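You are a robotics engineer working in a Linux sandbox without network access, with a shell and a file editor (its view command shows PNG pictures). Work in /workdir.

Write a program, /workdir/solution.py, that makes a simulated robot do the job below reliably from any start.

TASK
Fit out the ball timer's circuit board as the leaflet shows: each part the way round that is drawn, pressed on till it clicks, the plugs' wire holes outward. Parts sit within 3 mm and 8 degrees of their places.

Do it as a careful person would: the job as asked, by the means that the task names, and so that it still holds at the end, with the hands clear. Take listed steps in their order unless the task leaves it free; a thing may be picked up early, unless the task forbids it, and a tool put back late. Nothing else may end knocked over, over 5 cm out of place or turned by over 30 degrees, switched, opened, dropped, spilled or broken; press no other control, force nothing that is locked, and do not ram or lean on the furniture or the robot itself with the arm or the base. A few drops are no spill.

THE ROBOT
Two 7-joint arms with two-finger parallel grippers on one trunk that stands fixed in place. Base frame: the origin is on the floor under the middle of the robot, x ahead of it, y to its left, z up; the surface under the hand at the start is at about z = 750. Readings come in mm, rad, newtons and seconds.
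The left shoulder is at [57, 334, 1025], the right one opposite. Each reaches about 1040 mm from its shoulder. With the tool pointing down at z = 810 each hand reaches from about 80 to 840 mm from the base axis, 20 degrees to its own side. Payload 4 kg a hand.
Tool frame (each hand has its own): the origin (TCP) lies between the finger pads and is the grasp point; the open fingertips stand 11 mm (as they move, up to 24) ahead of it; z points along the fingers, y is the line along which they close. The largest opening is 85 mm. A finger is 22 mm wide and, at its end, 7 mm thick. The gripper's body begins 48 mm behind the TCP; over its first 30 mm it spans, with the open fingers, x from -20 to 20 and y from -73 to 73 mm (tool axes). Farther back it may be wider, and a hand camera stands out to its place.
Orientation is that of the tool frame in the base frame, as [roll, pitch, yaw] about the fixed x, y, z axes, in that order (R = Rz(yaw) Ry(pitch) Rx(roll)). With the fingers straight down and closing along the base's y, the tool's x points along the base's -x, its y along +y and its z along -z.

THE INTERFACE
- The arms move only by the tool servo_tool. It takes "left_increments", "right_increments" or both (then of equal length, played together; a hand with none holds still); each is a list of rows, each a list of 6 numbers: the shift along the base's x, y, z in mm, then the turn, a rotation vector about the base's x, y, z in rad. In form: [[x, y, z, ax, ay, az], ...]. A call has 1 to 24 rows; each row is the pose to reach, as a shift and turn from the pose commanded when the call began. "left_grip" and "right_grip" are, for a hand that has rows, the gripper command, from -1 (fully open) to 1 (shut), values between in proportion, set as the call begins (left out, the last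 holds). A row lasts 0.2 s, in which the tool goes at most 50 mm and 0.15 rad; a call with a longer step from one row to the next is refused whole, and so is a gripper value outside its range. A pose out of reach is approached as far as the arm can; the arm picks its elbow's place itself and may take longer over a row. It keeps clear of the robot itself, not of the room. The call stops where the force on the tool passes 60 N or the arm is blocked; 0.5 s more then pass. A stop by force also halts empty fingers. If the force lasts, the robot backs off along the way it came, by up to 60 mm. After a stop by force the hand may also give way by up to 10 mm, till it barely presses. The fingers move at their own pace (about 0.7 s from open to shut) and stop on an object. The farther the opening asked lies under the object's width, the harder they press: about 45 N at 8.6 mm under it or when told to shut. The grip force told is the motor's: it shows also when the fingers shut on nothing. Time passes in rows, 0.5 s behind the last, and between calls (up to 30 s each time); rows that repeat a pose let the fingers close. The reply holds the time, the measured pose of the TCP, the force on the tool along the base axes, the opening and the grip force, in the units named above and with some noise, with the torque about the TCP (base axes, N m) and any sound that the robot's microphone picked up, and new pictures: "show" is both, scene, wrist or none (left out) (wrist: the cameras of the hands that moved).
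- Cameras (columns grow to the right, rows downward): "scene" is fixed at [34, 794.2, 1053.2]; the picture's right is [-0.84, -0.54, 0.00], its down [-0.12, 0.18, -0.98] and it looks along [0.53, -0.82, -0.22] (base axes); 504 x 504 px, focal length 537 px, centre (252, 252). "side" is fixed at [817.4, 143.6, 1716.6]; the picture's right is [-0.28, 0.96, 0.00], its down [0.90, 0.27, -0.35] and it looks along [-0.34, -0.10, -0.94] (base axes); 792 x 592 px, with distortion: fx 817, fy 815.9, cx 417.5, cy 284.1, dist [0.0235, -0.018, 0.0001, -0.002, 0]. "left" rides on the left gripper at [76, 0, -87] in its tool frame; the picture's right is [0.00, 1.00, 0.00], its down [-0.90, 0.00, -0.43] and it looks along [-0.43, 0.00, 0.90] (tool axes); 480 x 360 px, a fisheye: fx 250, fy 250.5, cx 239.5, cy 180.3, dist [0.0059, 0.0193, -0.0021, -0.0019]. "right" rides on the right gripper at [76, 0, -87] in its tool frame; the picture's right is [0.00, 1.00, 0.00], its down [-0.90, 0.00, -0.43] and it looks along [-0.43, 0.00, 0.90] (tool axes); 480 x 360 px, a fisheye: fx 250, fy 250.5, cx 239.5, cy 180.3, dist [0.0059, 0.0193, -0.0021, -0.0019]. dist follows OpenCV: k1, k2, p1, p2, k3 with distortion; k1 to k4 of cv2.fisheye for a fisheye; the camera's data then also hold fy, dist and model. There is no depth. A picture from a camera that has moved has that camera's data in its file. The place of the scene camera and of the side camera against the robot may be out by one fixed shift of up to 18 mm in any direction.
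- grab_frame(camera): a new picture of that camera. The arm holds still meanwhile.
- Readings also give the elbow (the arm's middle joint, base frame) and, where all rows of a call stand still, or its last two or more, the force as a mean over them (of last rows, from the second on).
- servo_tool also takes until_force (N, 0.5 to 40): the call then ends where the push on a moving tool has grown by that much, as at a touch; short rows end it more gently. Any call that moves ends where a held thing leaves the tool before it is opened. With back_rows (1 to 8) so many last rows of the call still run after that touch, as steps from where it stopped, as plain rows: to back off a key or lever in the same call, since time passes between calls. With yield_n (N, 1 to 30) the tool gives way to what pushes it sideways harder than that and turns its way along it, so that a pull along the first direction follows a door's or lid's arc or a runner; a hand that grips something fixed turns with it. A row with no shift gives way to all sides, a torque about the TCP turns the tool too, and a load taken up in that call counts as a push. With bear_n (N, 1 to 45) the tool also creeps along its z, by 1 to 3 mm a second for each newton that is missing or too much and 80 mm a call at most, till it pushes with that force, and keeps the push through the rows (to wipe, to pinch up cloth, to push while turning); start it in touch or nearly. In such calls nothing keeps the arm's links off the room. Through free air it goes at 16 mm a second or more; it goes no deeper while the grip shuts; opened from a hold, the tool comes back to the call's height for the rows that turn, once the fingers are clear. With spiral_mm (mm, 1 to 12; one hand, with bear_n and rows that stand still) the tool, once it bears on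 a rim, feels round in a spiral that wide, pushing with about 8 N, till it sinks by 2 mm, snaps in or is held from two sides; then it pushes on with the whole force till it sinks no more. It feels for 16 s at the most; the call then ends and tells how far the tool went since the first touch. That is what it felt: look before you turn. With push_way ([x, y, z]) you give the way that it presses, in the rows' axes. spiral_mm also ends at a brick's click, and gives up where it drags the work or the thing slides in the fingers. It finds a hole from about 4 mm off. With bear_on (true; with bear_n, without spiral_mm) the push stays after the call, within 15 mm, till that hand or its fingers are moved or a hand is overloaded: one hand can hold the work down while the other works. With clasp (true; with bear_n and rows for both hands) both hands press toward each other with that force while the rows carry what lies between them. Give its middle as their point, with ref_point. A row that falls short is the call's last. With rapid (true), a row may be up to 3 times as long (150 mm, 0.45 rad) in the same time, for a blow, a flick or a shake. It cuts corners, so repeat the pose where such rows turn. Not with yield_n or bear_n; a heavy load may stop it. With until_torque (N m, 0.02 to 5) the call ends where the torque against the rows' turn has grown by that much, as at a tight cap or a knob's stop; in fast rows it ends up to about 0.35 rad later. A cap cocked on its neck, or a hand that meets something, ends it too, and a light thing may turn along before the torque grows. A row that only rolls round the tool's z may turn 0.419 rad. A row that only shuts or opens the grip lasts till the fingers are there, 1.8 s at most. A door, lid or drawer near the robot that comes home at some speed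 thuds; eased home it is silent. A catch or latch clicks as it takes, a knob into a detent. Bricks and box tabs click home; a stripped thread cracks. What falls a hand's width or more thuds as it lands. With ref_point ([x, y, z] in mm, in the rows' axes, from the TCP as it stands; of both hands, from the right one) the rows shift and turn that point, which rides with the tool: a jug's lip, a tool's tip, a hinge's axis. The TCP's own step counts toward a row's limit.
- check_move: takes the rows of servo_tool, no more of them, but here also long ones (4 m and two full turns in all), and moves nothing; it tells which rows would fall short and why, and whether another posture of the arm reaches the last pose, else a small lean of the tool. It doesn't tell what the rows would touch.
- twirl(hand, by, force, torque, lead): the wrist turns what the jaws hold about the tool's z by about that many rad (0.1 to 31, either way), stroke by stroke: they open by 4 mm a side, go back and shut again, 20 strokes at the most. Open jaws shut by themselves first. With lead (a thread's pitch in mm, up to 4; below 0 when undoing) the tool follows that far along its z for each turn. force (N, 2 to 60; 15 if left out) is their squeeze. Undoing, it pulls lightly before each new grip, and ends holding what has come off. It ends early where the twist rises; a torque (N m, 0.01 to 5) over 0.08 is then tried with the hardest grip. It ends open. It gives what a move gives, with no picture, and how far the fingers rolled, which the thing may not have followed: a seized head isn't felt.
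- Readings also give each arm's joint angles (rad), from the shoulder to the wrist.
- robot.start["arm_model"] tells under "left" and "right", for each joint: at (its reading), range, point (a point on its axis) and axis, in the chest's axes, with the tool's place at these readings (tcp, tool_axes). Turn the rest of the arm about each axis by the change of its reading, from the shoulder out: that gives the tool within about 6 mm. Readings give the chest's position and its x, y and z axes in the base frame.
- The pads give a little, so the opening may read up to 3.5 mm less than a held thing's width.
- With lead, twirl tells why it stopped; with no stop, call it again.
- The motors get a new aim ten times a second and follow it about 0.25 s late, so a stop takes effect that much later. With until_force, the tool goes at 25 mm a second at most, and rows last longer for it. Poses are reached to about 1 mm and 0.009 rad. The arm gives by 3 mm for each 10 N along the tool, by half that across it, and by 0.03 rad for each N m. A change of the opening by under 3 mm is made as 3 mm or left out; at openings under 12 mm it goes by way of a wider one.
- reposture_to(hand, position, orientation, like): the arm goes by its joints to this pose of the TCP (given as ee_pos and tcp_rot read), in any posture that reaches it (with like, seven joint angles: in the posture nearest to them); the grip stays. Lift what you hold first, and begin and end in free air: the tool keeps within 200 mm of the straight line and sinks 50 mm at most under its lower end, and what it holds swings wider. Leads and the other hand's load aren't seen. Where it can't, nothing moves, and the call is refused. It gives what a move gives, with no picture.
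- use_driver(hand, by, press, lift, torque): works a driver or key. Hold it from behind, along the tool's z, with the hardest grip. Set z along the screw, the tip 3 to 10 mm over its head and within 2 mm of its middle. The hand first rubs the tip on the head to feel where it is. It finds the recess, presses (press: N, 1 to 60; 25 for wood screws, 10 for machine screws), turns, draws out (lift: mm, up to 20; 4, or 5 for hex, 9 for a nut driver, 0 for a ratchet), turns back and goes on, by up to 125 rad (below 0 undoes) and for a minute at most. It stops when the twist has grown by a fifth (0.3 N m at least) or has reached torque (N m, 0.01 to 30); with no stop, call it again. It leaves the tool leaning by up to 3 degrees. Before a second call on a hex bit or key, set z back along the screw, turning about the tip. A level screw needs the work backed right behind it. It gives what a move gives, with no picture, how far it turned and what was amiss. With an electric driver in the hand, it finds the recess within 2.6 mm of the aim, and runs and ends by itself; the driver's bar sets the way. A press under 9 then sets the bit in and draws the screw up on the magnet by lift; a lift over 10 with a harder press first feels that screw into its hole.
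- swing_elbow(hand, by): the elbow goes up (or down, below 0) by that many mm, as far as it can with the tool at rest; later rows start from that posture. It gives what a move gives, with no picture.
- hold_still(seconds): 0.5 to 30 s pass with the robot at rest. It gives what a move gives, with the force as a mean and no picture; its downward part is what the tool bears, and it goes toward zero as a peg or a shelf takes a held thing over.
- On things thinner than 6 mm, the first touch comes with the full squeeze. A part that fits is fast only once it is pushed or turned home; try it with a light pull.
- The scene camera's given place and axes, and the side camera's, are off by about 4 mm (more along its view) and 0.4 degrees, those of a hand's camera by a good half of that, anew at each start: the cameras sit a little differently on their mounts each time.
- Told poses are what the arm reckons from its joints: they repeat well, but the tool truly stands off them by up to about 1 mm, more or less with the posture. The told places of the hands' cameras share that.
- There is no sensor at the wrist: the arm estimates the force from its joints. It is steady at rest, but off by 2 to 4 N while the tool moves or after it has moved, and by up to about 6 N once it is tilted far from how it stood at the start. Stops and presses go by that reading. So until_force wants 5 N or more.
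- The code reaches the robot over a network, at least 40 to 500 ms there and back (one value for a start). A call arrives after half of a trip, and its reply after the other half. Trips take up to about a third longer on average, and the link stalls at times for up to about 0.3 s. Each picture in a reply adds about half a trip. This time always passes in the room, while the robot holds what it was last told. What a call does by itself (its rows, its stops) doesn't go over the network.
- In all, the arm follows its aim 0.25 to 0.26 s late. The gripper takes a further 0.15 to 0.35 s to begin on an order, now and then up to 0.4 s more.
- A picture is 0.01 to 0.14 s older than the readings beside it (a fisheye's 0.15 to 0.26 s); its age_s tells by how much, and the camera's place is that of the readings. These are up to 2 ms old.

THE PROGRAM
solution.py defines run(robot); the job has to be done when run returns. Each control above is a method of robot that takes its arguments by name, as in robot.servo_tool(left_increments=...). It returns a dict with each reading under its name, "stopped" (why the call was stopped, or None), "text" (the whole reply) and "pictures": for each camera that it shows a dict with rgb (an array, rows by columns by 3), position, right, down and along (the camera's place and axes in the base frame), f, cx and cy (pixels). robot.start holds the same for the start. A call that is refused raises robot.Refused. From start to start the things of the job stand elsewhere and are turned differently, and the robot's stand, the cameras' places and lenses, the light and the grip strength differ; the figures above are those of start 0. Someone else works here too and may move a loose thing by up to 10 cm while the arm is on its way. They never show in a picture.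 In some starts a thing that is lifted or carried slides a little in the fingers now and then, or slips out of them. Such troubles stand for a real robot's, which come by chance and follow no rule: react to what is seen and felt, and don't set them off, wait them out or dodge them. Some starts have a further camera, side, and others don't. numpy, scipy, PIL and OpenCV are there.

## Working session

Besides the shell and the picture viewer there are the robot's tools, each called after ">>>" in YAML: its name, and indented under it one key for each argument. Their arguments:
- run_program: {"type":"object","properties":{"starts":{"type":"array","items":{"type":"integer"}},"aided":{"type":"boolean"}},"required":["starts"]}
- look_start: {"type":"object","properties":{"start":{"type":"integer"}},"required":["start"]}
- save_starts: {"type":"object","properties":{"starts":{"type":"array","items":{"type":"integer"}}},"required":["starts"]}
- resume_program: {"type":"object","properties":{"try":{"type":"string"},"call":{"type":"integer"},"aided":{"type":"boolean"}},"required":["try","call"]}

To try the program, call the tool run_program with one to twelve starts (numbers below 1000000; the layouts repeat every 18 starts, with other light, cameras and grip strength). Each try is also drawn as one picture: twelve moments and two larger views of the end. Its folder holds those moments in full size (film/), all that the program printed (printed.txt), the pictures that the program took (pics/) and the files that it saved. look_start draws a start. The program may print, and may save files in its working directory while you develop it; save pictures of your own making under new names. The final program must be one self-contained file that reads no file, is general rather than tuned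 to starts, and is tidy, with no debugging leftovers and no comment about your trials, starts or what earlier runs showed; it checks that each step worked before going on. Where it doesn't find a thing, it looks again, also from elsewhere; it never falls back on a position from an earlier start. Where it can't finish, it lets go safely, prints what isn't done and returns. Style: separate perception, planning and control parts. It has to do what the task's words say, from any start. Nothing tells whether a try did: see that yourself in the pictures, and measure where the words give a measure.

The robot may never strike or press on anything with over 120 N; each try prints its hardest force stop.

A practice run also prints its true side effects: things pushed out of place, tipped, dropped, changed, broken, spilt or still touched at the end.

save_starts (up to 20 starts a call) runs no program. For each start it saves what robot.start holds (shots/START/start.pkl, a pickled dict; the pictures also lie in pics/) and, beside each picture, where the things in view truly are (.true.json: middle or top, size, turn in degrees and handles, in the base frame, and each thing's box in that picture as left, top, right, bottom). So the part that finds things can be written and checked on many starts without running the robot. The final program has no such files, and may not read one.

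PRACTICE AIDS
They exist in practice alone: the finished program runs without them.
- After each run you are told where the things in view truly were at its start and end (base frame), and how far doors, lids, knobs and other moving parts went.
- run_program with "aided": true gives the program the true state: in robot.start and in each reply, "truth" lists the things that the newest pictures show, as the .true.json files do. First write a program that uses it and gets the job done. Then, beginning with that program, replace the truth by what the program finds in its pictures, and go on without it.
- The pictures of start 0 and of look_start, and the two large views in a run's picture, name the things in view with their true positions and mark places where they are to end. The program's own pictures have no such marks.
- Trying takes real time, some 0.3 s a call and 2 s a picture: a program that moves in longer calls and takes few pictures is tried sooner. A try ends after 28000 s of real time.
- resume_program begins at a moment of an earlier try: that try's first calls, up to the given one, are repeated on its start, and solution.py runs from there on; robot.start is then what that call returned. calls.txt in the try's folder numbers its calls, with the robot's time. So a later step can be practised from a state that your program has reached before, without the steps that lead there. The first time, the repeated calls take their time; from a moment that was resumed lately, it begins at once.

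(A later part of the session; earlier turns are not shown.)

```bash
cd /workdir/dev; cat bench.py control.py
```

```text
@dataclass(eq=False)
class Block:
    """A box, or a cylinder about its z."""

    pose: Pose
    half: np.ndarray
    round: bool = False

    @property
    def top(self):
        return self.pose.p[2] + self.half[2]

    def distance(self, points):
        local = np.abs((points - self.pose.p) @ self.pose.R)
        if self.round:
            local[..., 0], local[..., 1] = np.hypot(local[..., 0], local[..., 1]), 0
        beyond = local - self.half
        return np.linalg.norm(np.maximum(beyond, 0), axis=-1) + np.minimum(beyond.max(axis=-1), 0)


def block_of(part, margin=0.0):
    return Block(part.pose, part.kind.size / 2 + margin, part.kind.round)


def slab(frame, x, y, top, size, rot=UPRIGHT):
    """A box with the middle of its top at a point of a frame."""
    return Block(frame @ Pose(rot, np.array([x, y, top]) - rot[:, 2] * size[2] / 2), np.array(size) / 2)


def distances(points, blocks):
    return np.min([block.distance(points) for block in blocks], axis=0)


def clearance(points, blocks):
    return distances(points, blocks).min() if blocks else np.inf


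class Bench:
    """What is known of the work place: the mat, the board that may shift on it, the loose parts and the filled sockets."""

    PARTS_AREA = (-480, 480), (-188, 80)

    def __init__(self, board):
        self.frame, self.board, self.loose, self.filled = board, board, [], []

    def seat(self, socket):
        """The pose of a part that is home in its socket."""
        return self.board @ Pose(UPRIGHT, np.array([socket.x, socket.y, SEAT_HEIGHT + socket.kind.size[2] / 2]))

    @property
    def mat(self):
        return slab(self.frame, 0, MAT_OFFSET, -PCB_OVER_MAT, (*MAT_SIZE, 100))

    @property
    def base(self):
        return slab(self.board, 0, 0, 0, (*BASE_SIZE, 100))

    @property
    def table(self):
        return slab(self.frame, 0, 213, -PCB_OVER_MAT - MAT_OVER_TABLE, (2000, 800, 100))

    def grounds(self):
        return [self.table, self.mat, self.base]

    def seated(self):
        return [block_of(Part(socket.kind, self.seat(socket))) for socket in self.filled]

    def fittings(self):
        """What stands on the board: the seated parts, and the feet and pins of the empty sockets."""
        return self.seated() + [slab(self.board, socket.x, socket.y, top, (*(share * socket.kind.size[:2]), top))
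                                for socket in SOCKETS if socket not in self.filled
                                for share, top in ((0.95, SEAT_HEIGHT), (0.5, PIN_HEIGHT))]

    def obstacles(self, but=None):
        """The blocks that a hand has to keep off, with the leaflet as a slope and what stands behind it as one box."""
        leaflet = slab(self.frame, 0, 283, 276, (2000, 722, 300), turn(X, np.arctan(1.5)))
        clutter = slab(self.frame, 0, 325, 100, (2000, 400, 200))
        loose = [block_of(part, 1.5) for part in self.likely_parts() if part is not but]
        return [leaflet, clutter] + self.fittings() + loose

    def places(self, near, reach, drop):
        """Where, near a point, the middle of a part can be that reaches `drop` below its middle."""
        flat = grid(near * [1, 1, 0], reach, 0.5 if reach < 12 else 0.8)
        floors = set()
        for point in flat.mean(axis=0) + raised(circle(15), self.table.pose.p[2] + 25):
            floors.add(max([block.top for block in self.grounds() if block.distance(point) < 0], default=self.table.top))
        fittings = [block for block in self.fittings() if block.distance(np.r_[near[:2], self.base.top]) < reach + 12]
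        floors |= {round(block.top) for block in fittings} | {self.base.top + 6 for _ in fittings}
        places = np.vstack([flat + Z * (floor + drop) for floor in floors])
        room = distances(places, self.grounds() + fittings)
        return places[room >= min(4, room.max())]

    def wanted(self, kind):
        return sum(socket.kind is kind and socket not in self.filled for socket in SOCKETS)

    def candidates(self, kind):
        return sorted((part for part in self.loose if part.kind is kind), key=lambda part: -part.quality)

    def likely_parts(self):
        """The loose parts that are taken for real: the clear finds, and the best of each kind that is still wanted."""
        return [part for kind in KINDS for rank, part in enumerate(self.candidates(kind))
                if rank < self.wanted(kind) or part.quality > 0.45]

    def follow_board(self, views, rise, hiding=()):
        """Takes the board's pose from these pictures; False where they don't show it about where it was."""
        board, share = fit_board(self.board, views, self.seated() + list(hiding), rise)
        if share > 0.55:
            self.board = board
        return share > 0.55

    def update(self, views, area, fallen=None):
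        """Replaces what is known of the loose parts in an area by what these pictures show.

        A part of the kind `fallen` is sought on the board as well."""
        def hidden(part):
            return not any(view.sees(part.pose.p + raised(circle(8, corners=6), 0)).all() for view in views)

        found = find_parts(self, views, area, fallen)
        kept = [part for part in self.loose if hidden(part) or not self.within(part.pose.p, area, -4)]
        self.loose = found + [part for part in kept if all(block_of(new).distance(part.pose.p) > 4 for new in found)]

    def within(self, point, area, margin=0.0):
        return all(low - margin < value < high + margin for value, (low, high) in zip(self.frame.inverse().apply(point), area))

    def area_round(self, point, reach):
        return [np.clip([value - reach, value + reach], *limits)
                for value, limits in zip(self.frame.inverse().apply(point), self.PARTS_AREA)]

    def mat_points(self):
        points = self.mat.pose.apply(lattice(np.linspace(-330, 330, 45), np.linspace(-118, 118, 18), [50]))
        return points[self.base.distance(points) > 15]


def plan_view(views, plane, xs, ys, pitch):
    """The colours on a plane, each place taken from the nearest picture that shows it, with the places."""
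    columns, rows = np.meshgrid(np.arange(*xs, pitch), np.arange(*ys, pitch))
    points = plane.apply(np.dstack([columns, rows, 0 * rows]))
    light, nearest = np.ones(points.shape, np.float32), np.full(rows.shape, np.inf)
    for view in views:
        pixels, distance = view.project(points), np.linalg.norm(points - view.camera.p, axis=-1)
        better = (sample(view.clear, pixels) > 0.99) & (distance < nearest)
        light[better], nearest[better] = (sample(view.rgb, pixels) / view.grey)[better], distance[better]
    return light, points


def find_board(view, height):
    """The board in a picture, as the green oblong whose lines fit best, with the share of these that fit."""
    plane = Pose(UPRIGHT, np.r_[view.camera.p[:2], height])
    light, points = plan_view([view], plane, (-400, 500), (-500, 500), 2.0)
    green = (light[..., 1] > 1.25 * light[..., 0]) & (light[..., 1] > 1.1 * light[..., 2])
    green = cv2.morphologyEx(green.astype(np.uint8), cv2.MORPH_CLOSE, np.ones((5, 5)))
    green = cv2.morphologyEx(green, cv2.MORPH_OPEN, np.ones((3, 3)))
    fits = [(plane, 0.0)]
    for contour in cv2.findContours(green, cv2.RETR_EXTERNAL, cv2.CHAIN_APPROX_NONE)[0]:
        corners = cv2.boxPoints(cv2.minAreaRect(points[contour[:, 0, 1], contour[:, 0, 0], :2].astype(np.float32)))
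        sides = sorted([corners[1] - corners[0], corners[2] - corners[1]], key=np.linalg.norm, reverse=True)
        if np.abs(np.linalg.norm(sides, axis=1) / PCB_SIZE - 1).max() < 0.25:
            for yaw in np.arctan2(*sides[0][::-1]) + np.array([0, np.pi]):
                guess = Pose(turn(Z, yaw), np.r_[corners.mean(axis=0), height])
                fits.append(fit_board(guess, [view], [], 8))
    return max(fits, key=lambda fit: fit[1])


def spots(image, points):
    """Where a map stands out over a part's size against every side, the clearest first."""
    smooth = cv2.GaussianBlur(image, (0, 0), 3.5)
    contrast = smooth - cv2.morphologyEx(smooth, cv2.MORPH_OPEN, cv2.getStructuringElement(cv2.MORPH_ELLIPSE, (31, 31)))
    ridges = [cv2.morphologyEx(smooth, cv2.MORPH_OPEN, np.ones(shape)) for shape in ((1, 61), (61, 1))]
    contrast = cv2.GaussianBlur(np.minimum(contrast, smooth - np.maximum(*ridges)), (0, 0), 2)
    peaks = (contrast >= cv2.dilate(contrast, np.ones((15, 15)))) & (contrast > 0.3)
    return points[peaks][np.argsort(-contrast[peaks])]


def match_spot(bench, views, kind, spot, reach):
    """The best way for a part to lie near a spot, by the two nearest pictures; None where none shows the spot."""
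    seeing = [view for view in views if view.sees(spot + raised(circle(8, corners=6), 0)).all()]
    seeing.sort(key=lambda view: np.linalg.norm(view.camera.p - spot))
    if not seeing:
        return None
    patches = [Patch(view, spot, kind, reach + 8) for view in seeing[:2]]
    on_board = bench.base.distance(spot) < 10
    peaks = resting_matches(patches[:1 + on_board], bench, reach, 3.5 / kind.radius, kind.rests[:3])
    return max(polish(patches, peak.pose.R, grid(peak.pose.p, 3 - 2 * on_board, 1, (X, Y, Z)), [Z], [3]) for peak in peaks[:3])


def matches_by_colour(bench, views, area):
    """The (match, kind) at each spot beside the board that has the colour of a part that is still wanted."""
    light, points = plan_view(views, bench.frame.shifted(-Z * 8), *np.add(area, (-30, 30)), 1.0)
    maps, _ = colour_maps(light, 1.0)
    beside_board = (bench.base.distance(points) > 4).astype(np.float32)
    for kind in filter(bench.wanted, KINDS):
        showing = np.max([maps[colour] for colour in kind.colours], axis=0) * beside_board
        for spot in [spot for spot in spots(showing, points) if bench.within(spot, area, 6)][:7]:
            match = match_spot(bench, views, kind, spot, kind.radius if kind.radius > 20 else 8)
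            if match and match.share > 0.1:
                yield match, kind


def matches_on_board(bench, views, area, kind):
    """The (match, kind) of the best place on the board for a part that may have fallen on it."""
    tiles = bench.board.apply(lattice(np.arange(-90, 91, 30), np.arange(-45, 46, 30), [9]))
    matches = [match_spot(bench, views, kind, tile, 16) for tile in tiles if bench.within(tile, area, 15)]
    return [(match, kind) for match in sorted(filter(None, matches))[-1:] if match.share > 0.25]


def find_parts(bench, views, area, fallen):
    """The loose parts in an area of the bench; where two would overlap, the better match counts."""
    found = [*matches_by_colour(bench, views, area), *(matches_on_board(bench, views, area, fallen) if fallen else ())]
    parts = []
    for match, kind in sorted(found, key=lambda entry: entry[0], reverse=True):
        part = Part(kind, match.pose, match.share)
        if bench.within(part.pose.p, area) and all(block_of(other).distance(part.pose.p) > 4 for other in parts):
            parts.append(part)
    return parts
class Dropped(Exception):
    """The fingers have shut: the part that they held is gone."""


class Link:
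    """The robot with its latest readings, and the number of clicks that it has heard."""

    def __init__(self, robot):
        self.robot, self.readings, self.clicks = robot, robot.start, 0

    def call(self, tool, **arguments):
        reply = getattr(self.robot, tool)(**arguments)
        if "t" in reply:
            self.readings = reply
        self.clicks += sum("heard" in line and ("snap" in line or "click" in line) for line in reply["text"].splitlines())
        return reply


class Arm:
    """Moves one arm, its gripper and its camera."""

    STILL = [[0.0] * 6]

    def __init__(self, link, name):
        start = link.robot.start
        self.link, self.name, self.mount, self.load = link, name, Mount(), None
        self.model = ArmModel(start["arm_model"][name], np.array(start["chest position"]), start["chest axes"])

    def read(self, what):
        return np.array(self.link.readings[self.name + "_" + what], float)

    @property
    def pose(self):
        return Pose(Rotation.from_euler("xyz", self.read("tcp_rot")).as_matrix(), self.read("ee_pos"))

    @property
    def gap(self):
        return float(self.read("finger_gap"))

    @property
    def joints(self):
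        return self.read("joint angles")

    def call(self, tool, **arguments):
        reply = self.link.call(tool, **arguments)
        if self.load is not None and self.gap < 5:
            self.load = None
            raise Dropped
        return reply

    def servo(self, rows, gap=None, **options):
        options[self.name + "_increments"] = np.asarray(rows, float).tolist()
        if gap is not None:
            options[self.name + "_grip"] = float(np.clip(1 - 2 * gap / OPEN, -1, 1))
        return self.call("servo_tool", **options)

    def open_to(self, gap):
        self.load = None
        self.servo(self.STILL, gap)

    def grasp(self, width, outline):
        """Shuts the fingers; True where they stop on a part of that width, with its outline in the tool frame."""
        self.servo(self.STILL, 0)
        self.load = outline if self.holds(width) else None
        return self.load is not None

    def holds(self, width):
        return abs(self.gap - width) < 3.5 and self.read("grip_force") > 5

    def follow(self, path, step=45.0, **options):
        """Goes through poses in straight steps; False where the arm stopped or fell short."""
        poses = [self.pose]
        for goal in path:
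            last = poses[-1]
            shift, swing = goal.p - last.p, rotvec(goal.R @ last.R.T)
            count = int(np.ceil(max(np.linalg.norm(shift) / step, np.linalg.norm(swing) / 0.125)))
            if np.linalg.norm(shift) + 100 * np.linalg.norm(swing) > 0.2:
                poses += [Pose(spin(swing * k) @ last.R, last.p + shift * k) for k in np.linspace(0, 1, count + 1)[1:]]
        poses = poses[1:] or poses
        for first in range(0, len(poses), 20):
            here = self.pose
            rows = [np.r_[pose.p - here.p, rotvec(pose.R @ here.R.T)] for pose in poses[first:first + 20]]
            catching_up = int(max(np.linalg.norm(rows[0][:3]) / 49, np.linalg.norm(rows[0][3:]) / 0.148))
            if catching_up > 3:
                return False
            rows[:1] = np.linspace(0, rows[0], catching_up + 2)[1:]
            if self.servo(rows + rows[-1:], **options)["stopped"]:
                return False
        return self.is_at(path[-1], 4)

    def is_at(self, goal, within):
        here = self.pose
        return np.linalg.norm(here.p - goal.p) < within and np.linalg.norm(rotvec(here.R @ goal.R.T)) < within / 100

    def move(self, goal, **options):
        return self.follow([goal], **options)

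    def lift(self, by, step=10.0):
        return self.move(self.pose.shifted(Z * by), step=step)

    def reposture(self, goal, joints):
        try:
            self.call("reposture_to", hand=self.name, position=goal.p.tolist(), like=joints.tolist(),
                      orientation=Rotation.from_matrix(goal.R).as_euler("xyz").tolist())
        except self.link.robot.Refused:
            return False
        return self.is_at(goal, 4)

    def travel(self, goal, level, blocks):
        """Crosses over things at a level to the goal, in a comfortable posture; an empty hand opens on the way."""
        if self.load is None:
            points, height, gap = hand_points(OPEN), level + CARRY, OPEN
        else:
            points, height, gap = np.vstack([hand_points(round(self.gap)), self.load]), level + 45, None
        planned = route(self.model, self.joints, self.pose, goal, points, height, blocks)
        if not planned:
            return False
        path, wanted = planned
        arrived = self.follow(path, gap=gap)
        if self.link.readings["stopped"]:
            return False
        if not arrived or np.abs(self.joints - wanted).max() > 1.0:
            free = level + CARRY + 50
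            self.lift(max(0, free - self.pose.p[2]), step=45)
            ends = (path[-1].shifted(Z * max(0, top - path[-1].p[2])) for top in (free, level + CARRY))
            arrived = any(self.reposture(end, wanted) for end in ends) or arrived
        return arrived and (self.is_at(goal, 2) or self.move(goal))

    def picture(self):
        view = View(self.call("grab_frame", camera=self.name)["pictures"][self.name], self.pose, self.gap)
        self.mount.learn(view)
        return view.correct(self.mount.place)

    def touch_down(self, goal, beyond):
        """Sinks to a pose and up to a little beyond it, slowly at the end; tells how far over it the tool met something."""
        if self.move(goal.shifted(Z * 5), step=5, until_force=8):
            self.move(goal.shifted(-Z * beyond), step=1, until_force=5)
        return self.pose.p[2] - goal.p[2] if self.link.readings["stopped"] else None

    def press(self, force):
        """Bears straight down and tells the tool's height under that force."""
        self.servo(self.STILL * 2, bear_n=force, push_way=[0, 0, -1])
        return self.pose.p[2]

    def push_home(self, goal):
        """Sets a held part on its pins and presses, hard only where it gives; True at the click, else it is lifted off."""
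        clicks, over = self.link.clicks, goal.shifted(Z * (PIN_HEIGHT - SEAT_HEIGHT))
        self.move(over.shifted(Z * 7), step=5, until_force=8)
        self.touch_down(over, 4)
        resting = self.press(8)
        if self.link.clicks == clicks:
            pressed = self.press(19)
            if self.link.clicks == clicks and pressed < max(resting - 1.2, over.p[2] - 2):
                self.press(36)
        if self.link.clicks == clicks:
            self.lift(max(over.p[2] + 7 - self.pose.p[2], 5), step=5)
        return self.link.clicks > clicks
```

```bash
cd /workdir/dev; cat plan.py log.py exp2.py lib.py
```

```text
HOVER, CARRY = 35.0, 80.0
LEANS = np.radians([-45, -40, -30, -20, -10, 0, 10, 20, 30, 40, 45, 50, 58])


@dataclass(frozen=True, eq=False)
class Grip:
    """Where the tool holds a part, in the part's frame."""

    pose: Pose
    width: float
    cost: float


@dataclass(frozen=True, eq=False)
class Transfer:
    """One pick and place: the part's pose before and after, and how it is held."""

    arm: ArmModel
    grip: Grip
    opening: float
    source: Pose
    target: Pose
    cost: float
    seats: bool = False


def underside(kind, rot):
    """The direction, in the part's frame, of the side that it lies on."""
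    down = -rot[2]
    nearest = np.argmax(np.abs(down))
    return down if kind.round and nearest != 2 else np.eye(3)[nearest] * np.sign(down[nearest])


def level(down, axis):
    """The orientation that has these two of a part's directions pointing down and along x."""
    return np.array([axis, cross(-down, axis), -down])


def symmetric_turns(kind):
    return [Pose(turn(Z, 2 * np.pi * k / kind.ways), 0 * Z) for k in range(kind.ways)]


def pad_cover(kind, tool, width):
    """The share of the part's gripping faces that lies well inside the pads."""
    x, _, z = tool.inverse().apply(kind.core).T
    beyond = np.c_[np.abs(x) - PAD_HALF, z - tip_reach(width)] + 4
    inside = 4 - np.linalg.norm(np.maximum(beyond, 0), axis=1) - np.minimum(beyond.max(axis=1), 0)
    return ramp(inside, -0.5, 2.5).mean()


def grips(kind, closings, downs, margins):
    """The grips along these closing axes that stay by a margin over each of these undersides, the best first."""
    found = []
    for closing, lean in itertools.product(closings, LEANS):
        along = turn(closing, lean) @ downs[0]
        rot = np.array([cross(closing, along), closing, along]).T
        leans = [np.arctan2(-rot[:, 0] @ down, along @ down) for down in downs]
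        if not all(LEANS[0] - 0.02 < value < LEANS[-1] + 0.02 for value in leans):
            continue
        span = kind.hull @ closing
        width, middle = round(np.ptp(span), 1), closing * (span.max() + span.min()) / 2
        awkward = 0.5 * np.abs(leans).max() ** 1.5 + 1.0 * (kind.round and abs(closing[2]) > 0.5)
        for offset, higher in itertools.product((-9, -6, -3, 0, 3, 6, 9), (0, 3, 6)):
            fingers = finger_points(width) @ rot.T + offset * rot[:, 0]
            depth = min(((kind.hull @ down).max() - margin - (fingers @ down).max()) / (along @ down)
                        for down, margin in zip(downs, margins)) - higher
            tool = Pose(rot, middle + offset * rot[:, 0] + depth * along)
            cover = pad_cover(kind, tool, width)
            if cover > 0.15:
                found.append(Grip(tool, width, awkward - 1.2 * np.log(cover) + 0.01 * abs(offset) + 0.05 * higher))
    return sorted(found, key=lambda grip: grip.cost)


class Handling:
    """Plans a part's next move on its way to a socket, within the arms' reach and clear of everything else."""

    def __init__(self, bench, arms, busy, part, socket):
        self.bench, self.arms, self.busy, self.kind, self.socket = bench, arms, busy, part.kind, socket
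        self.pose, self.grounds, self.blocks = part.pose, bench.grounds(), bench.obstacles(but=part)
        self.spots = self.free_spots([block_of(other) for other in bench.likely_parts() if other is not part])

    def next_transfer(self):
        direct = self.onward(self.pose)
        if direct and direct.cost < (1.3 if direct.seats else 2.6):
            return direct
        detour = self.detour()
        return detour if detour and (not direct or detour.cost + 0.3 < direct.cost) else direct

    def onward(self, pose):
        tilt = angle_between(pose.R[:, 2], Z)
        return self.to_socket(pose) if tilt < 0.1 else self.flip(pose) if tilt > np.pi / 4 else None

    def to_socket(self, pose):
        targets = [(0.0, self.bench.seat(self.socket) @ same) for same in symmetric_turns(self.kind)]
        plan = self.transfer(pose, self.closings(-Z), -Z, targets)
        return plan and replace(plan, seats=True)

    def flip(self, pose):
        """Turns a part on its side upright, or one that is upside down on to its side; it falls the last bit."""
        down, best = underside(self.kind, pose.R), None
        for landing in [-Z] if abs(down[2]) < 0.9 else self.closings(down):
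            axis = unit(cross(down, landing))
            tipping = np.arctan2(abs(cross(axis, landing)) @ self.kind.size, abs(landing) @ self.kind.size)
            for short, fall in itertools.product(tipping * np.array([0.4, 0.2, 0]), (5, 2.5, 0)):
                leaning = turn(axis, -short) @ landing
                targets = [(cost + 1.5 * short + 0.12 * fall, place.shifted(Z * fall))
                           for cost, place in self.on_mat(level(leaning, axis))]
                limit = best.cost if best else np.inf
                best = self.transfer(pose, [axis, -axis], leaning, targets, (1, 1 - fall), limit) or best
        return best

    def detour(self):
        """Sets the part down on the mat, the same side up, where and how it can best be taken on from."""
        down = underside(self.kind, self.pose.R)
        closings, targets = self.closings(down), []
        for cost, place in self.on_mat(level(down, closings[0])):
            if abs(down[2]) < 0.9:
                cost += 0.5 * angle_between(place.R[:, 2], -X)
            elif self.kind.ways == 1:
                cost += 0.2 * angle_between(place.R[:, 0], self.bench.board.R[:, 0])
            else:
                cost += 0.5 * angle_between(place.R @ closings[0], X)
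            targets.append((cost, place))
        targets.sort(key=lambda target: target[0])
        followed = ((cost, place, self.onward(place)) for cost, place in targets[:40])
        useful = ((0.3 * cost + plan.cost, place) for cost, place, plan in followed if plan)
        return self.transfer(self.pose, closings, down, list(itertools.islice(useful, 6)))

    def way_back(self, transfer):
        """Where a part that is held for its socket can be set down instead."""
        places = sorted(self.on_mat(transfer.target.R), key=lambda place: place[0])
        places = [(cost + 0.2 * angle_between(pose.R[:, 0], transfer.target.R[:, 0]), pose) for cost, pose in places]
        return self.stance(transfer.arm, transfer.grip, sorted(places, key=lambda place: place[0]), [9], np.inf)[1] or transfer.source

    def closings(self, down):
        """The part's directions that the fingers can close along while it lies on a side."""
        if abs(down[2]) == 1:
            return [Y] if self.kind.ways > 1 else [X, Y, -X, -Y]
        across = unit(cross(down, Z))
        return [across, -across, cross(down, across), -cross(down, across)]

    def free_spots(self, others):
        """Places on the mat with room round them, each with a cost by its distance from the socket."""
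        places = self.bench.frame.apply(lattice(np.arange(-270, 271, 15), np.arange(-135, 30, 15), [-PCB_OVER_MAT]))
        room = distances(places + 5 * Z, others + [self.bench.base]) - self.kind.radius
        front = self.bench.seat(self.socket).p - 130 * self.bench.board.R[:, 1]
        costs = 0.02 * np.maximum(45 - room, 0) + 0.002 * np.linalg.norm(places - front, axis=1)
        chosen = []
        for k in np.argsort(costs):
            if room[k] > 15 and len(chosen) < 6 and all(np.linalg.norm(places[k] - spot) > 55 for _, spot in chosen):
                chosen.append((costs[k], places[k]))
        return chosen

    def on_mat(self, rot):
        """The (cost, pose) places on the mat for the part in an orientation, turned any way about the vertical."""
        return [(cost, Pose(turn(Z, yaw) @ rot, spot + Z * self.kind.drop(rot)))
                for cost, spot in self.spots for yaw in np.radians(np.arange(0, 360, 30))]

    def transfer(self, pose, closings, landing, targets, margins=(2, 2), limit=np.inf):
        """The cheapest way to bring the part, to land with that side down, to one of some (cost, pose) places."""
        if not targets:
            return None
        down, best = underside(self.kind, pose.R), None
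        sources = [(0.0, pose @ same) for same in symmetric_turns(self.kind)[:None if abs(down[2]) == 1 else 1]]
        targets = sorted(targets, key=lambda target: target[0])
        for grip, arm in itertools.product(grips(self.kind, closings, [down, landing], margins), self.arms):
            cost = grip.cost + 0.15 * (arm is not self.busy)
            taking, source, opening = self.stance(arm, grip, sources, (16, 12, 8), limit - cost - targets[0][0])
            if source:
                leaving, target, _ = self.stance(arm, grip, targets, [7], limit - cost - taking)
                if target:
                    limit = cost + taking + leaving
                    best = Transfer(arm, grip, opening, source, target, limit)
        return best

    def stance(self, arm, grip, places, spares, limit):
        """The cheapest of some (cost, pose) places for the part in a grip, as (cost, pose, opening)."""
        best = (limit, None, None)
        for cost, pose in places:
            if cost >= best[0]:
                break
            tool = pose @ grip.pose
            cost += strain(arm, tool)
            for spare in spares if cost < best[0] else ():
                total = cost + self.crowding(tool, grip.width + spare) + 0.04 * (spares[0] - spare)
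                if total < best[0]:
                    best = (total, pose, grip.width + spare)
        return best

    def crowding(self, tool, gap):
        """What it costs that the hand comes near things; infinite where it would touch them."""
        fingers, body = tool.apply(finger_points(gap)), tool.apply(body_points(gap))
        if clearance(fingers, self.grounds) < 0.5:
            return np.inf
        near = [block for block in self.blocks if block.distance(tool.p) < 260]
        free = min(clearance(fingers, near), clearance(body, near + self.grounds) - 3)
        return np.inf if free < 0.5 else 0.12 * max(5 - free, 0)


def strain(arm, tool):
    """What it costs an arm to work at a pose and above it; infinite where it can't."""
    room = np.inf
    for rise in (0, CARRY):
        room = min(room, arm.solve(tool.shifted(Z * rise))[1])
        if room < 0.1:
            return np.inf
    return 0.8 * max(0.5 - room, 0)


def camera_at(place, degrees):
    """The tool pose, leaning away from the robot, that has its camera at a place."""
    rot = aimed(0, np.radians(degrees))
    return Pose(rot, place - rot @ CAMERA)


def viewpoint(bench, arm, joints, target, direction, distance=165.0):
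    """A tool pose near the present posture whose camera sees the target from that direction, or None."""
    blocks, options = bench.grounds() + bench.obstacles(), []
    for heading, lean in itertools.product(np.radians(np.arange(0, 360, 30)), np.radians(np.arange(-30, 61, 15))):
        rot = aimed(heading, lean)
        x, y, z = -direction @ rot
        if z > 0 and -0.5 < x / z < 0.1 and abs(y / z) < 0.65:
            tool = Pose(rot, target + distance * direction - rot @ CAMERA)
            wanted, room = arm.solve(tool)
            if room > 0.1:
                options.append((0.2 * np.abs(wanted - joints).max() - min(room, 0.5) - 2 * SIGHT @ [x, y, z], tool))
    for _, tool in sorted(options, key=lambda option: option[0]):
        if clearance(tool.apply(hand_points(OPEN)), blocks) > 12:
            return tool
    return None


def aims(goal, slide):
    """The tool poses at which a part may meet its pins, the likeliest first, where it seems to have slid in the fingers."""
    along = unit(cross(goal.R[:, 1], Z))
    seen = -slide @ along * (0.5 if np.linalg.norm(slide) < 1.5 else 1.0)
    offsets = np.array([[seen + 2.4 * (a + b % 2 / 2), 2.1 * b] for a in range(-4, 5) for b in (-1, 0, 1)])
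    doubts = np.minimum(np.hypot(*((offsets - [seen, 0]) * [1, 1.5]).T), 1.5 + np.hypot(*(offsets * [1, 1.5]).T))
    return [goal.shifted(a * along + b * goal.R[:, 1]) for a, b in offsets[np.argsort(doubts, kind="stable")[:7]]]


def route(arm, joints, here, goal, points, height, blocks):
    """Poses that cross over to above the goal, at this height or as much higher as keeps the points of the hand clear.

    Also gives the posture wanted there; None where the goal is out of reach."""
    best = None
    for top in height + np.array([0, 10, 20, 35, 60, 90, 120, 150, 180]):
        start, end = (pose.shifted(Z * max(0, top - pose.p[2])) for pose in (here, goal))
        wanted, _ = arm.solve(end)
        if wanted is None:
            break
        count = 2 + int(max(np.linalg.norm(end.p - start.p) / 45, np.linalg.norm(wanted - joints) / 0.11))
        steps = np.linspace(0, 1, count + 1)[1:-1]
        path = [Pose(arm.forward(joints + (wanted - joints) * k).R, start.p + (end.p - start.p) * k) for k in steps]
        best = [start, *path, end], wanted
        if clearance(np.vstack([pose.apply(points) for pose in path]), blocks) > 12:
            break
    return best


import pickle, time, traceback
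np.set_printoptions(suppress=True, precision=1, linewidth=200)
SHOTS, TAG, LOG, JOB, LAST, PLAN = [], [''], open('log.txt', 'w'), [None], [None], [None]
NAMES = {'display module': DISPLAY, 'controller module': CONTROLLER, 'relay': RELAY, 'red lamp': RED_LAMP, 'green lamp': GREEN_LAMP,
         'buzzer': BUZZER, 'speed knob': KNOB, 'yellow button cap': YELLOW_CAP, 'white button cap': WHITE_CAP, 'terminal plug': PLUG}
def V(v): return '[' + ' '.join(f'{x:.1f}' if abs(x) < 50 else f'{x:.0f}' for x in v) + ']'
def L(*a):
    print(f"{JOB[0].arms[0].link.readings['t']:.0f}" if JOB[0] else '', *[V(x) if isinstance(x, np.ndarray) else x for x in a], file=LOG, flush=True)
def _err(kind, pose):
    T = [t for t in LAST[0] or [] if NAMES.get(t['name']) is kind]
    tilt = np.degrees(angle_between(pose.R[:, 2], Z))
    if not T: return f'tilt {tilt:.0f} at {V(pose.p)}'
    t = min(T, key=lambda t: np.linalg.norm(pose.p - t['centre'])); per = 360 / kind.ways
    dy = 0 if kind.round or t['tilt'] > 45 else (np.degrees(np.arctan2(pose.R[1, 0], pose.R[0, 0])) - t['yaw'] + per / 2) % per - per / 2
    return f"err {V(pose.p - t['centre'])} t{tilt:.0f}/{t['tilt']} y{dy:.0f}"
def _wrap(owner, name, after, before=None):
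    raw = owner[name] if isinstance(owner, dict) else getattr(owner, name)
    def f(*a, **k):
        if before: before(*a, **k)
        r = raw(*a, **k); after(r, *a, **k); return r
    owner.__setitem__(name, f) if isinstance(owner, dict) else setattr(owner, name, f)
CALLS = [0]
def _call(r, self, tool, **a):
    CALLS[0] += 1
    LAST[0] = r.get('truth') or LAST[0]
    if tool == 'grab_frame':
        pic = dict(r['pictures'][a['camera']]); b = JOB[0].bench
        pic.update(hand=a['camera'], tag=TAG[0], truth=r.get('truth'), call=CALLS[0], board=b and (b.board.R, b.board.p), frame=b and (b.frame.R, b.frame.p),
            filled=b and [SOCKETS.index(s) for s in b.filled], place=[x for x in JOB[0].arms if x.name == a['camera']][0].mount.place,
            read={k: v for k, v in self.readings.items() if k not in ('pictures', 'truth', 'arm_model', 'text')})
        SHOTS.append(pic)
    else:
        heard = [l for l in r['text'].splitlines() if 'heard' in l and l != 'heard: snap']
        if (r['stopped'] and 'as much as was asked' not in r['stopped']) or heard:
            L('   STOP', f'c{CALLS[0]}', tool, (r['stopped'] or '')[:130], *heard)
def _lean(R): return np.degrees(np.arctan2(R[2, 0], -R[2, 2]))
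def _plan(p, self):
    if not p: return L('  PLAN NONE')
    a, b = p.source @ p.grip.pose, p.target @ p.grip.pose; PLAN[0] = p
    L(f"  plan c{CALLS[0]} {'L' if p.arm.side > 0 else 'R'} {'seat' if p.seats else 'stage'} lean {_lean(a.R):.0f}>{_lean(b.R):.0f} w{p.grip.width:.0f}+{p.opening - p.grip.width:.0f} cost {p.cost:.1f} cover {pad_cover(self.kind, p.grip.pose, p.grip.width):.2f}")
def _tag(t): return lambda *a, **k: TAG.__setitem__(0, t)
def _near(m, kind, view, pose, *a):
    L(f"   {TAG[0]} #{len(SHOTS) - 1} q {m.share:.2f} moved", (m.pose.p - pose.p) @ view.tool.R, *([] if TAG[0] == 'pick' or not LAST[0] else ['was', _err(kind, pose)]))
    SHOTS[-1].update(kind=kind.name, expect=(pose.R, pose.p))
def _board(r, board, views, *a):
    T = [t for t in LAST[0] or [] if t['name'] == 'timer circuit board']
    L(f"   board {r[1]:.2f} yaw {np.degrees(np.arctan2(r[0].R[1, 0], r[0].R[0, 0])):.1f}", 'err' if T else 'at', r[0].p - ([*T[0]['centre'][:2], 774] if T else 0))
PRESS = []
def _home(r, self, goal):
    L('   home', r, 'z', np.array(PRESS) - goal.p[2], 'xy', ((self.pose.p - goal.p) @ goal.R)[:2] if r else ''); PRESS.clear()
def _list(r, self, views, area, fallen=None):
    SHOTS[-1].update(update=(len(views), np.array(area), fallen and fallen.name))
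    if len(views) > 3 or fallen: L('  loose', f'#{len(SHOTS) - 1}', *[f'{p.kind.name[:5]}{p.quality:.2f}' + (V(p.pose.p) if p.kind is fallen else '') for p in self.loose if len(views) > 3 or p.kind is fallen])
G = globals()
_wrap(Link, 'call', _call)
_wrap(Handling, 'next_transfer', _plan)
_wrap(G, 'identify', lambda p, kind, views, *a: L(f"  ident #{len(SHOTS) - 1} n{len(views)} q {p.quality:.2f} m {p.margin:.0f}", _err(kind, p.pose)))
_wrap(G, 'match_near', _near)
_wrap(G, 'fit_board', _board)
_wrap(Bench, 'update', _list)
_wrap(Job, 'fit', lambda r, self, s: s in self.bench.filled or L('FAILED', s.label), lambda self, s: s in self.bench.filled or L('==', s.label))
_wrap(Job, 'survey', lambda *a: 0, _tag('survey'))
_wrap(Job, 'search', lambda *a: 0, lambda *a: L('  SEARCH'))
_wrap(Job, 'inspect', lambda r, self, part, *a: r or L('  NOT THERE', part.pose.p, f'{part.quality:.2f}'), _tag('inspect'))
_wrap(Job, 'pick', lambda r, self, arm, *a: r or L('   PICK FAILED', f'gap {arm.gap:.1f}'), _tag('pick'))
_wrap(Job, 'seat', lambda r, self, arm, *a: r or L('   SEAT FAILED', f'gap {arm.gap:.1f}'), _tag('seat'))
_wrap(Job, 'let_go', lambda *a: 0, lambda self, arm, *a: arm.load is None and L('   DROPPED at', arm.pose.p))
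_wrap(Job, 'go', lambda r, self, arm, goal, **k: r or L('   GO FAILED', arm.name, goal.p, arm.pose.p))
_wrap(Arm, 'touch_down', lambda r, self, goal, beyond: (beyond == 8 or r is not None and not beyond) and L('   touch', r if r is None else round(r, 1), f'gap {self.gap:.1f}'))
_wrap(Arm, 'press', lambda r, *a: PRESS.append(r))
_wrap(Arm, 'push_home', _home)
_wrap(Job, '__init__', lambda r, self, robot: JOB.__setitem__(0, self))
_run = run
def run(robot):
    t0 = time.time()
    try: _run(robot)
    except Exception: print(traceback.format_exc()[-1500:])
    L('end real', round(time.time() - t0), 'pics', len(SHOTS), *[x.mount.place for x in JOB[0].arms])
    pickle.dump(SHOTS, open('shots.pkl', 'wb'))


_rng = np.random.default_rng(int(time.time()) % 1000)
_done = set()
_seat0 = Job.seat
def _seat(self, arm, part, transfer):
    key = tuple(np.round(self.bench.board.inverse().apply(transfer.target.p) / 10).tolist())
    if key not in _done:
        _done.add(key)
        on = self.bench.board.inverse().apply(transfer.target.p)
        f = _rng.uniform(0, 1)
        spot = self.bench.board.apply([np.clip(on[0] + _rng.normal(0, 30), -85, 85), on[1] * f + (1 - f) * -50, on[2] + 30])
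        goal = Pose(transfer.target.R, spot) @ transfer.grip.pose
        if self.go(arm, goal):
            L('   TEST DROP', f'c{CALLS[0]}', self.bench.board.inverse().apply(spot))
            arm.servo(arm.STILL * 2, transfer.grip.width + 8)
            T = [t for t in LAST[0] if NAMES.get(t['name']) is part.kind]
            if T:
                t = min(T, key=lambda t: np.linalg.norm(spot - t['centre']))
                L('   LIES', self.bench.board.inverse().apply(t['centre']), 'tilt', t['tilt'])
            arm.servo(arm.STILL, 0)
    return _seat0(self, arm, part, transfer)
Job.seat = _seat
"""dev: load the modules as one namespace"""
import sys, pickle, time, glob
import numpy as np
np.set_printoptions(suppress=True, precision=2, linewidth=170)
sys.path.insert(0, '/workdir/dev')
import os
for _m in 'geom hand kin parts camera outline match bench plan control job'.split():
    _f = f'/workdir/dev/{_m}.py'
    if os.path.exists(_f): exec(compile(open(_f).read(), _f, 'exec'))
from sheet import sheet
from data import load
def raw_view(s):
    r, h = s['read'], s['hand']
    return View(s, Pose(Rotation.from_euler('xyz', r[h + '_tcp_rot']).as_matrix(), np.array(r[h + '_ee_pos'])), r[h + '_finger_gap'])
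def view_of(s, place=None):
    v=raw_view(s)
    return v if place is None else v.correct(place)
def true_board(S):
    c = [t for s in S for t in s['truth'] if t['name'] == 'timer circuit board'][0]['centre']
    return Pose(turn(Z, -np.pi / 2), np.array([c[0], c[1], 774.0]))
def mounts(S):
    M={h:Mount() for h in ('left','right')}
    for s in S: M[s['hand']].learn(raw_view(s))
    return M
def board_of(s):
    t=[t for t in s['truth'] if t['name']=='timer circuit board']
    return Pose(turn(Z,np.radians(t[0]['yaw'])),np.array([*t[0]['centre'][:2],774.])) if t else None
K={'display module':DISPLAY,'controller module':CONTROLLER,'relay':RELAY,'red lamp':RED_LAMP,'green lamp':GREEN_LAMP,'buzzer':BUZZER,'speed knob':KNOB,'yellow button cap':YELLOW_CAP,'white button cap':WHITE_CAP,'terminal plug':PLUG}
KN={k.name:k for k in KINDS}
def bench_of(s):
    B=Bench(Pose(*s['frame'])); B.board=Pose(*s['board']); B.filled=[SOCKETS[k] for k in s['filled']]; return B
def views_of(S,B):
    V=[view_of(s,s['place']) for s in S]
    for v in V: v.balance(B.mat_points())
    return V
```

```bash
cd /workdir/runs; for s in 44 48 38 41; do echo "--- $s"; grep -E "==|STOP|DROPPED|SEARCH|NOT THERE|FAILED|PLAN NONE|home False|stage|end real" 014_start$s/log.txt | cut -c1-170; done
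```

```text
--- 44
52 == DISPLAY
75   plan c29 L stage lean 10>10 w50+16 cost 2.5 cover 0.57
188 == CONTROLLER
246 == FEED
289 == LIFT
341 == RED
360   plan c156 L stage lean -10>-10 w13+16 cost 2.5 cover 1.00
399   plan c177 L stage lean 58>-33 w13+16 cost 2.3 cover 0.62
490 == GREEN
499   plan c225 R stage lean 0>0 w13+16 cost 2.3 cover 0.99
542   plan c247 R stage lean 58>-33 w13+16 cost 2.2 cover 0.62
630    home False z [6.2 1.5 -0.8] xy 
640    home False z [4.0 3.9 -3.9] xy 
650    home False z [-1.8 -2.3 -2.5] xy 
660    home False z [-1.7 -1.9 -2.1] xy 
671    home False z [-1.8 -1.9 -2.1] xy 
682    home False z [-2.4 -2.5 -2.7] xy 
692    home False z [-1.9 -2.1 -2.3] xy 
694    SEAT FAILED gap 12.5
720   plan c348 R stage lean 0>0 w13+16 cost 2.3 cover 0.99
763   plan c371 R stage lean 58>-33 w13+16 cost 2.2 cover 0.62
853 == SPEED
888    home False z [4.9 2.4 -0.3] xy 
898    home False z [2.5 0.4 -3.6] xy 
908    home False z [2.2 2.1 1.1] xy 
918    home False z [1.1 0.7 -1.9] xy 
929    home False z [-0.5 -3.5 -4.3] xy 
938    home False z [0.8 0.7 -1.5] xy 
948    home False z [0.0 -0.5 -1.6] xy 
950    SEAT FAILED gap 19.2
1045 == BUZZER
1063   plan c536 L stage lean 45>-30 w16+16 cost 1.8 cover 0.63
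1142   plan c572 R stage lean -20>49 w16+16 cost 1.4 cover 0.79
1212 == YELLOW
1259 == WHITE
1331 == GATE A
1389 == GATE B
1441 end real 2191 pics 99 [75 2.8 -91] [75 0.5 -88]
--- 48
74 == DISPLAY
164 == CONTROLLER
220 == FEED
260    STOP c102 servo_tool stopped in row 18 (right hand): the held thing left the tool; the commanded pose is now the measured one
260    DROPPED at [755 -15.9 829]
271   NOT THERE [758 -15.7 766] 1.00
325   plan c126 R stage lean 50>-40 w15+12 cost 2.0 cover 0.34
422   plan c160 R stage lean -20>50 w15+16 cost 1.6 cover 0.69
530 == LIFT
589    home False z [7.7 7.7] xy 
600 == RED
623   plan c249 L stage lean 58>-33 w13+16 cost 2.2 cover 0.62
727 == GREEN
754   plan c305 L stage lean 58>-33 w13+16 cost 2.4 cover 0.62
860 == SPEED
916 == BUZZER
976 == YELLOW
1018 == WHITE
1062 == GATE A
1114 == GATE B
1114   SEARCH
1209   NOT THERE [704 40.4 798] 0.59
1261   plan c533 R stage lean -10>-10 w16+8 cost 2.9 cover 0.72
1292    PICK FAILED gap 85.2
1306   NOT THERE [749 -17.7 782] 0.46
1323   NOT THERE [706 -14.8 783] 0.59
1339   NOT THERE [740 46.9 789] 0.53
1354   NOT THERE [768 -2.8 800] 0.59
1366   NOT THERE [710 41.8 804] 0.65
1380   NOT THERE [764 -3.5 802] 0.63
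1390   NOT THERE [710 41.8 806] 0.66
1404   NOT THERE [763 -3.5 802] 0.63
1415   NOT THERE [709 41.8 804] 0.66
1429   NOT THERE [764 -4.3 800] 0.63
1439   NOT THERE [710 41.8 806] 0.65
1439 FAILED GATE B
1439 == GATE B
1454   NOT THERE [763 -3.5 800] 0.63
1526   plan c634 R stage lean -30>41 w15+16 cost 1.5 cover 0.57
1618    home False z [5.7 5.6] xy 
1639 end real 2287 pics 127 [74 -0.3 -88] [77 -2.5 -89]
--- 38
70 == DISPLAY
150 == CONTROLLER
205 == FEED
251 == LIFT
296 == RED
305   plan c138 L stage lean 58>-33 w13+16 cost 2.3 cover 0.62
414 == GREEN
424   plan c192 R stage lean 58>-33 w13+16 cost 2.2 cover 0.62
510 == SPEED
579 == BUZZER
625 == YELLOW
673 == WHITE
712   plan c339 L stage lean 0>0 w11+16 cost 4.0 cover 0.30
823   plan c383 R stage lean -20>50 w13+16 cost 2.0 cover 0.44
912 == GATE A
965 == GATE B
1026 end real 1309 pics 75 [73 3.0 -82] [76 1.0 -86]
--- 41
71 == DISPLAY
143 == CONTROLLER
222 == FEED
280 == LIFT
340 == RED
366   plan c143 L stage lean -10>-10 w13+16 cost 2.6 cover 1.00
433   plan c169 R stage lean 58>-33 w13+16 cost 2.5 cover 0.62
533 == GREEN
546   plan c219 R stage lean 0>0 w21+16 cost 3.8 cover 1.00
594   plan c241 R stage lean 58>-33 w13+16 cost 2.4 cover 0.62
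687 == SPEED
748 == BUZZER
797 == YELLOW
844 == WHITE
892 == GATE A
953 == GATE B
1010 end real 1344 pics 69 [75 3.7 -82] [76 0.6 -85]
```

```bash
cd /workdir/runs; awk '$1>=490 && $1<=1050' 014_start44/log.txt | cut -c1-170
```

```text
490 == GREEN
499   ident #38 n2 q 0.77 m 78 err [-0.1 -1.0 -0.3] t104/104 y0
499   plan c225 R stage lean 0>0 w13+16 cost 2.3 cover 0.99
504    pick #39 q 0.68 moved [0.2 -0.2 0.0]
528    touch -1.3 gap 12.7
542   ident #41 n2 q 0.77 m inf err [-0.0 -0.6 0.4] t104/104 y0
542   plan c247 R stage lean 58>-33 w13+16 cost 2.2 cover 0.62
556    pick #42 q 0.83 moved [0.8 0.6 1.3]
582    touch -0.7 gap 12.5
596   ident #44 n2 q 0.74 m 88 err [-0.5 -0.2 0.0] t0/0 y0
596   plan c272 R seat lean 20>20 w13+16 cost 0.9 cover 0.60
607    pick #45 q 0.77 moved [1.3 0.2 0.5]
620    board 0.80 yaw -89.9 err [1.6 -0.5 0.8]
620    seat #46 q 0.33 moved [0.6 -0.0 0.5] was err [0.5 -1.0 -0.8] t0/1 y0
630    home False z [6.2 1.5 -0.8] xy 
640    home False z [4.0 3.9 -3.9] xy 
650    home False z [-1.8 -2.3 -2.5] xy 
660    home False z [-1.7 -1.9 -2.1] xy 
671    home False z [-1.8 -1.9 -2.1] xy 
682    home False z [-2.4 -2.5 -2.7] xy 
692    home False z [-1.9 -2.1 -2.3] xy 
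694    SEAT FAILED gap 12.5
702    touch -1.7 gap 12.5
710    board 0.52 yaw 90.1 err [1.2 0.3 2.7]
710    board 0.76 yaw -90.1 err [1.5 0.4 2.1]
720   loose #49 green0.68[669 -43.2 763]
720   ident #49 n2 q 0.75 m 96 err [0.7 -0.7 -0.3] t104/104 y0
720   plan c348 R stage lean 0>0 w13+16 cost 2.3 cover 0.99
729    pick #50 q 0.73 moved [0.4 -0.6 -0.0]
750    touch -1.3 gap 12.7
763   loose #52 green0.71[655 -45.4 764]
763   ident #52 n2 q 0.75 m inf err [-1.0 -1.2 0.7] t104/104 y0
763   plan c371 R stage lean 58>-33 w13+16 cost 2.2 cover 0.62
777    pick #53 q 0.84 moved [0.7 0.3 1.1]
803    touch -0.8 gap 12.5
817   loose #55 green0.71[655 -43.4 767]
817   ident #55 n2 q 0.73 m 71 err [-0.0 -0.4 0.0] t0/0 y0
817   plan c396 R seat lean 20>20 w13+16 cost 0.9 cover 0.60
828    pick #56 q 0.76 moved [0.8 0.5 0.3]
840    board 0.80 yaw -89.9 err [1.3 -0.2 1.3]
840    seat #57 q 0.37 moved [0.6 -0.0 0.5] was err [0.8 -0.4 0.0] t0/1 y0
849    home True z [4.9 1.4 -2.7] xy [-0.5 0.1]
853 == SPEED
861   ident #59 n2 q 0.76 m 25 err [1.1 0.1 0.5] t0/0 y0
861   plan c421 R seat lean 10>10 w20+16 cost 0.4 cover 0.79
866    pick #60 q 0.79 moved [0.2 0.2 0.0]
879    board 0.94 yaw -89.9 err [1.3 0.0 1.0]
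879    seat #61 q 0.52 moved [-0.6 0.0 -0.4] was err [1.5 -0.4 -0.1] t0/1 y0
888    home False z [4.9 2.4 -0.3] xy 
898    home False z [2.5 0.4 -3.6] xy 
908    home False z [2.2 2.1 1.1] xy 
918    home False z [1.1 0.7 -1.9] xy 
929    home False z [-0.5 -3.5 -4.3] xy 
938    home False z [0.8 0.7 -1.5] xy 
948    home False z [0.0 -0.5 -1.6] xy 
950    SEAT FAILED gap 19.2
958    touch -1.5 gap 19.2
967    board 0.50 yaw 90.0 err [1.1 -0.1 2.4]
967    board 0.70 yaw -89.8 err [1.2 -0.0 2.0]
977   loose #64 speed0.75[648 -45.5 765]
977   ident #64 n2 q 0.78 m 14 err [0.5 -1.0 0.5] t0/0 y0
977   ident #64 n2 q 0.77 m 13 err [0.2 -1.0 0.3] t0/0 y0
985   ident #65 n3 q 0.73 m 17 err [0.5 -1.0 0.5] t0/0 y0
999   ident #66 n4 q 0.71 m 17 err [0.2 -1.0 0.5] t0/0 y0
1012   ident #67 n5 q 0.71 m 18 err [0.2 -1.0 0.5] t0/0 y0
1012   plan c510 R seat lean 10>10 w20+16 cost 0.4 cover 0.79
1018    pick #68 q 0.76 moved [-0.2 -0.3 -0.0]
1032    board 0.91 yaw -89.8 err [1.1 -0.3 1.2]
1032    seat #69 q 0.50 moved [-0.6 0.0 -0.4] was err [0.8 0.0 0.4] t0/0 y0
1041    home True z [4.3 2.0 -2.0] xy [0.1 -0.0]
1045 == BUZZER
```

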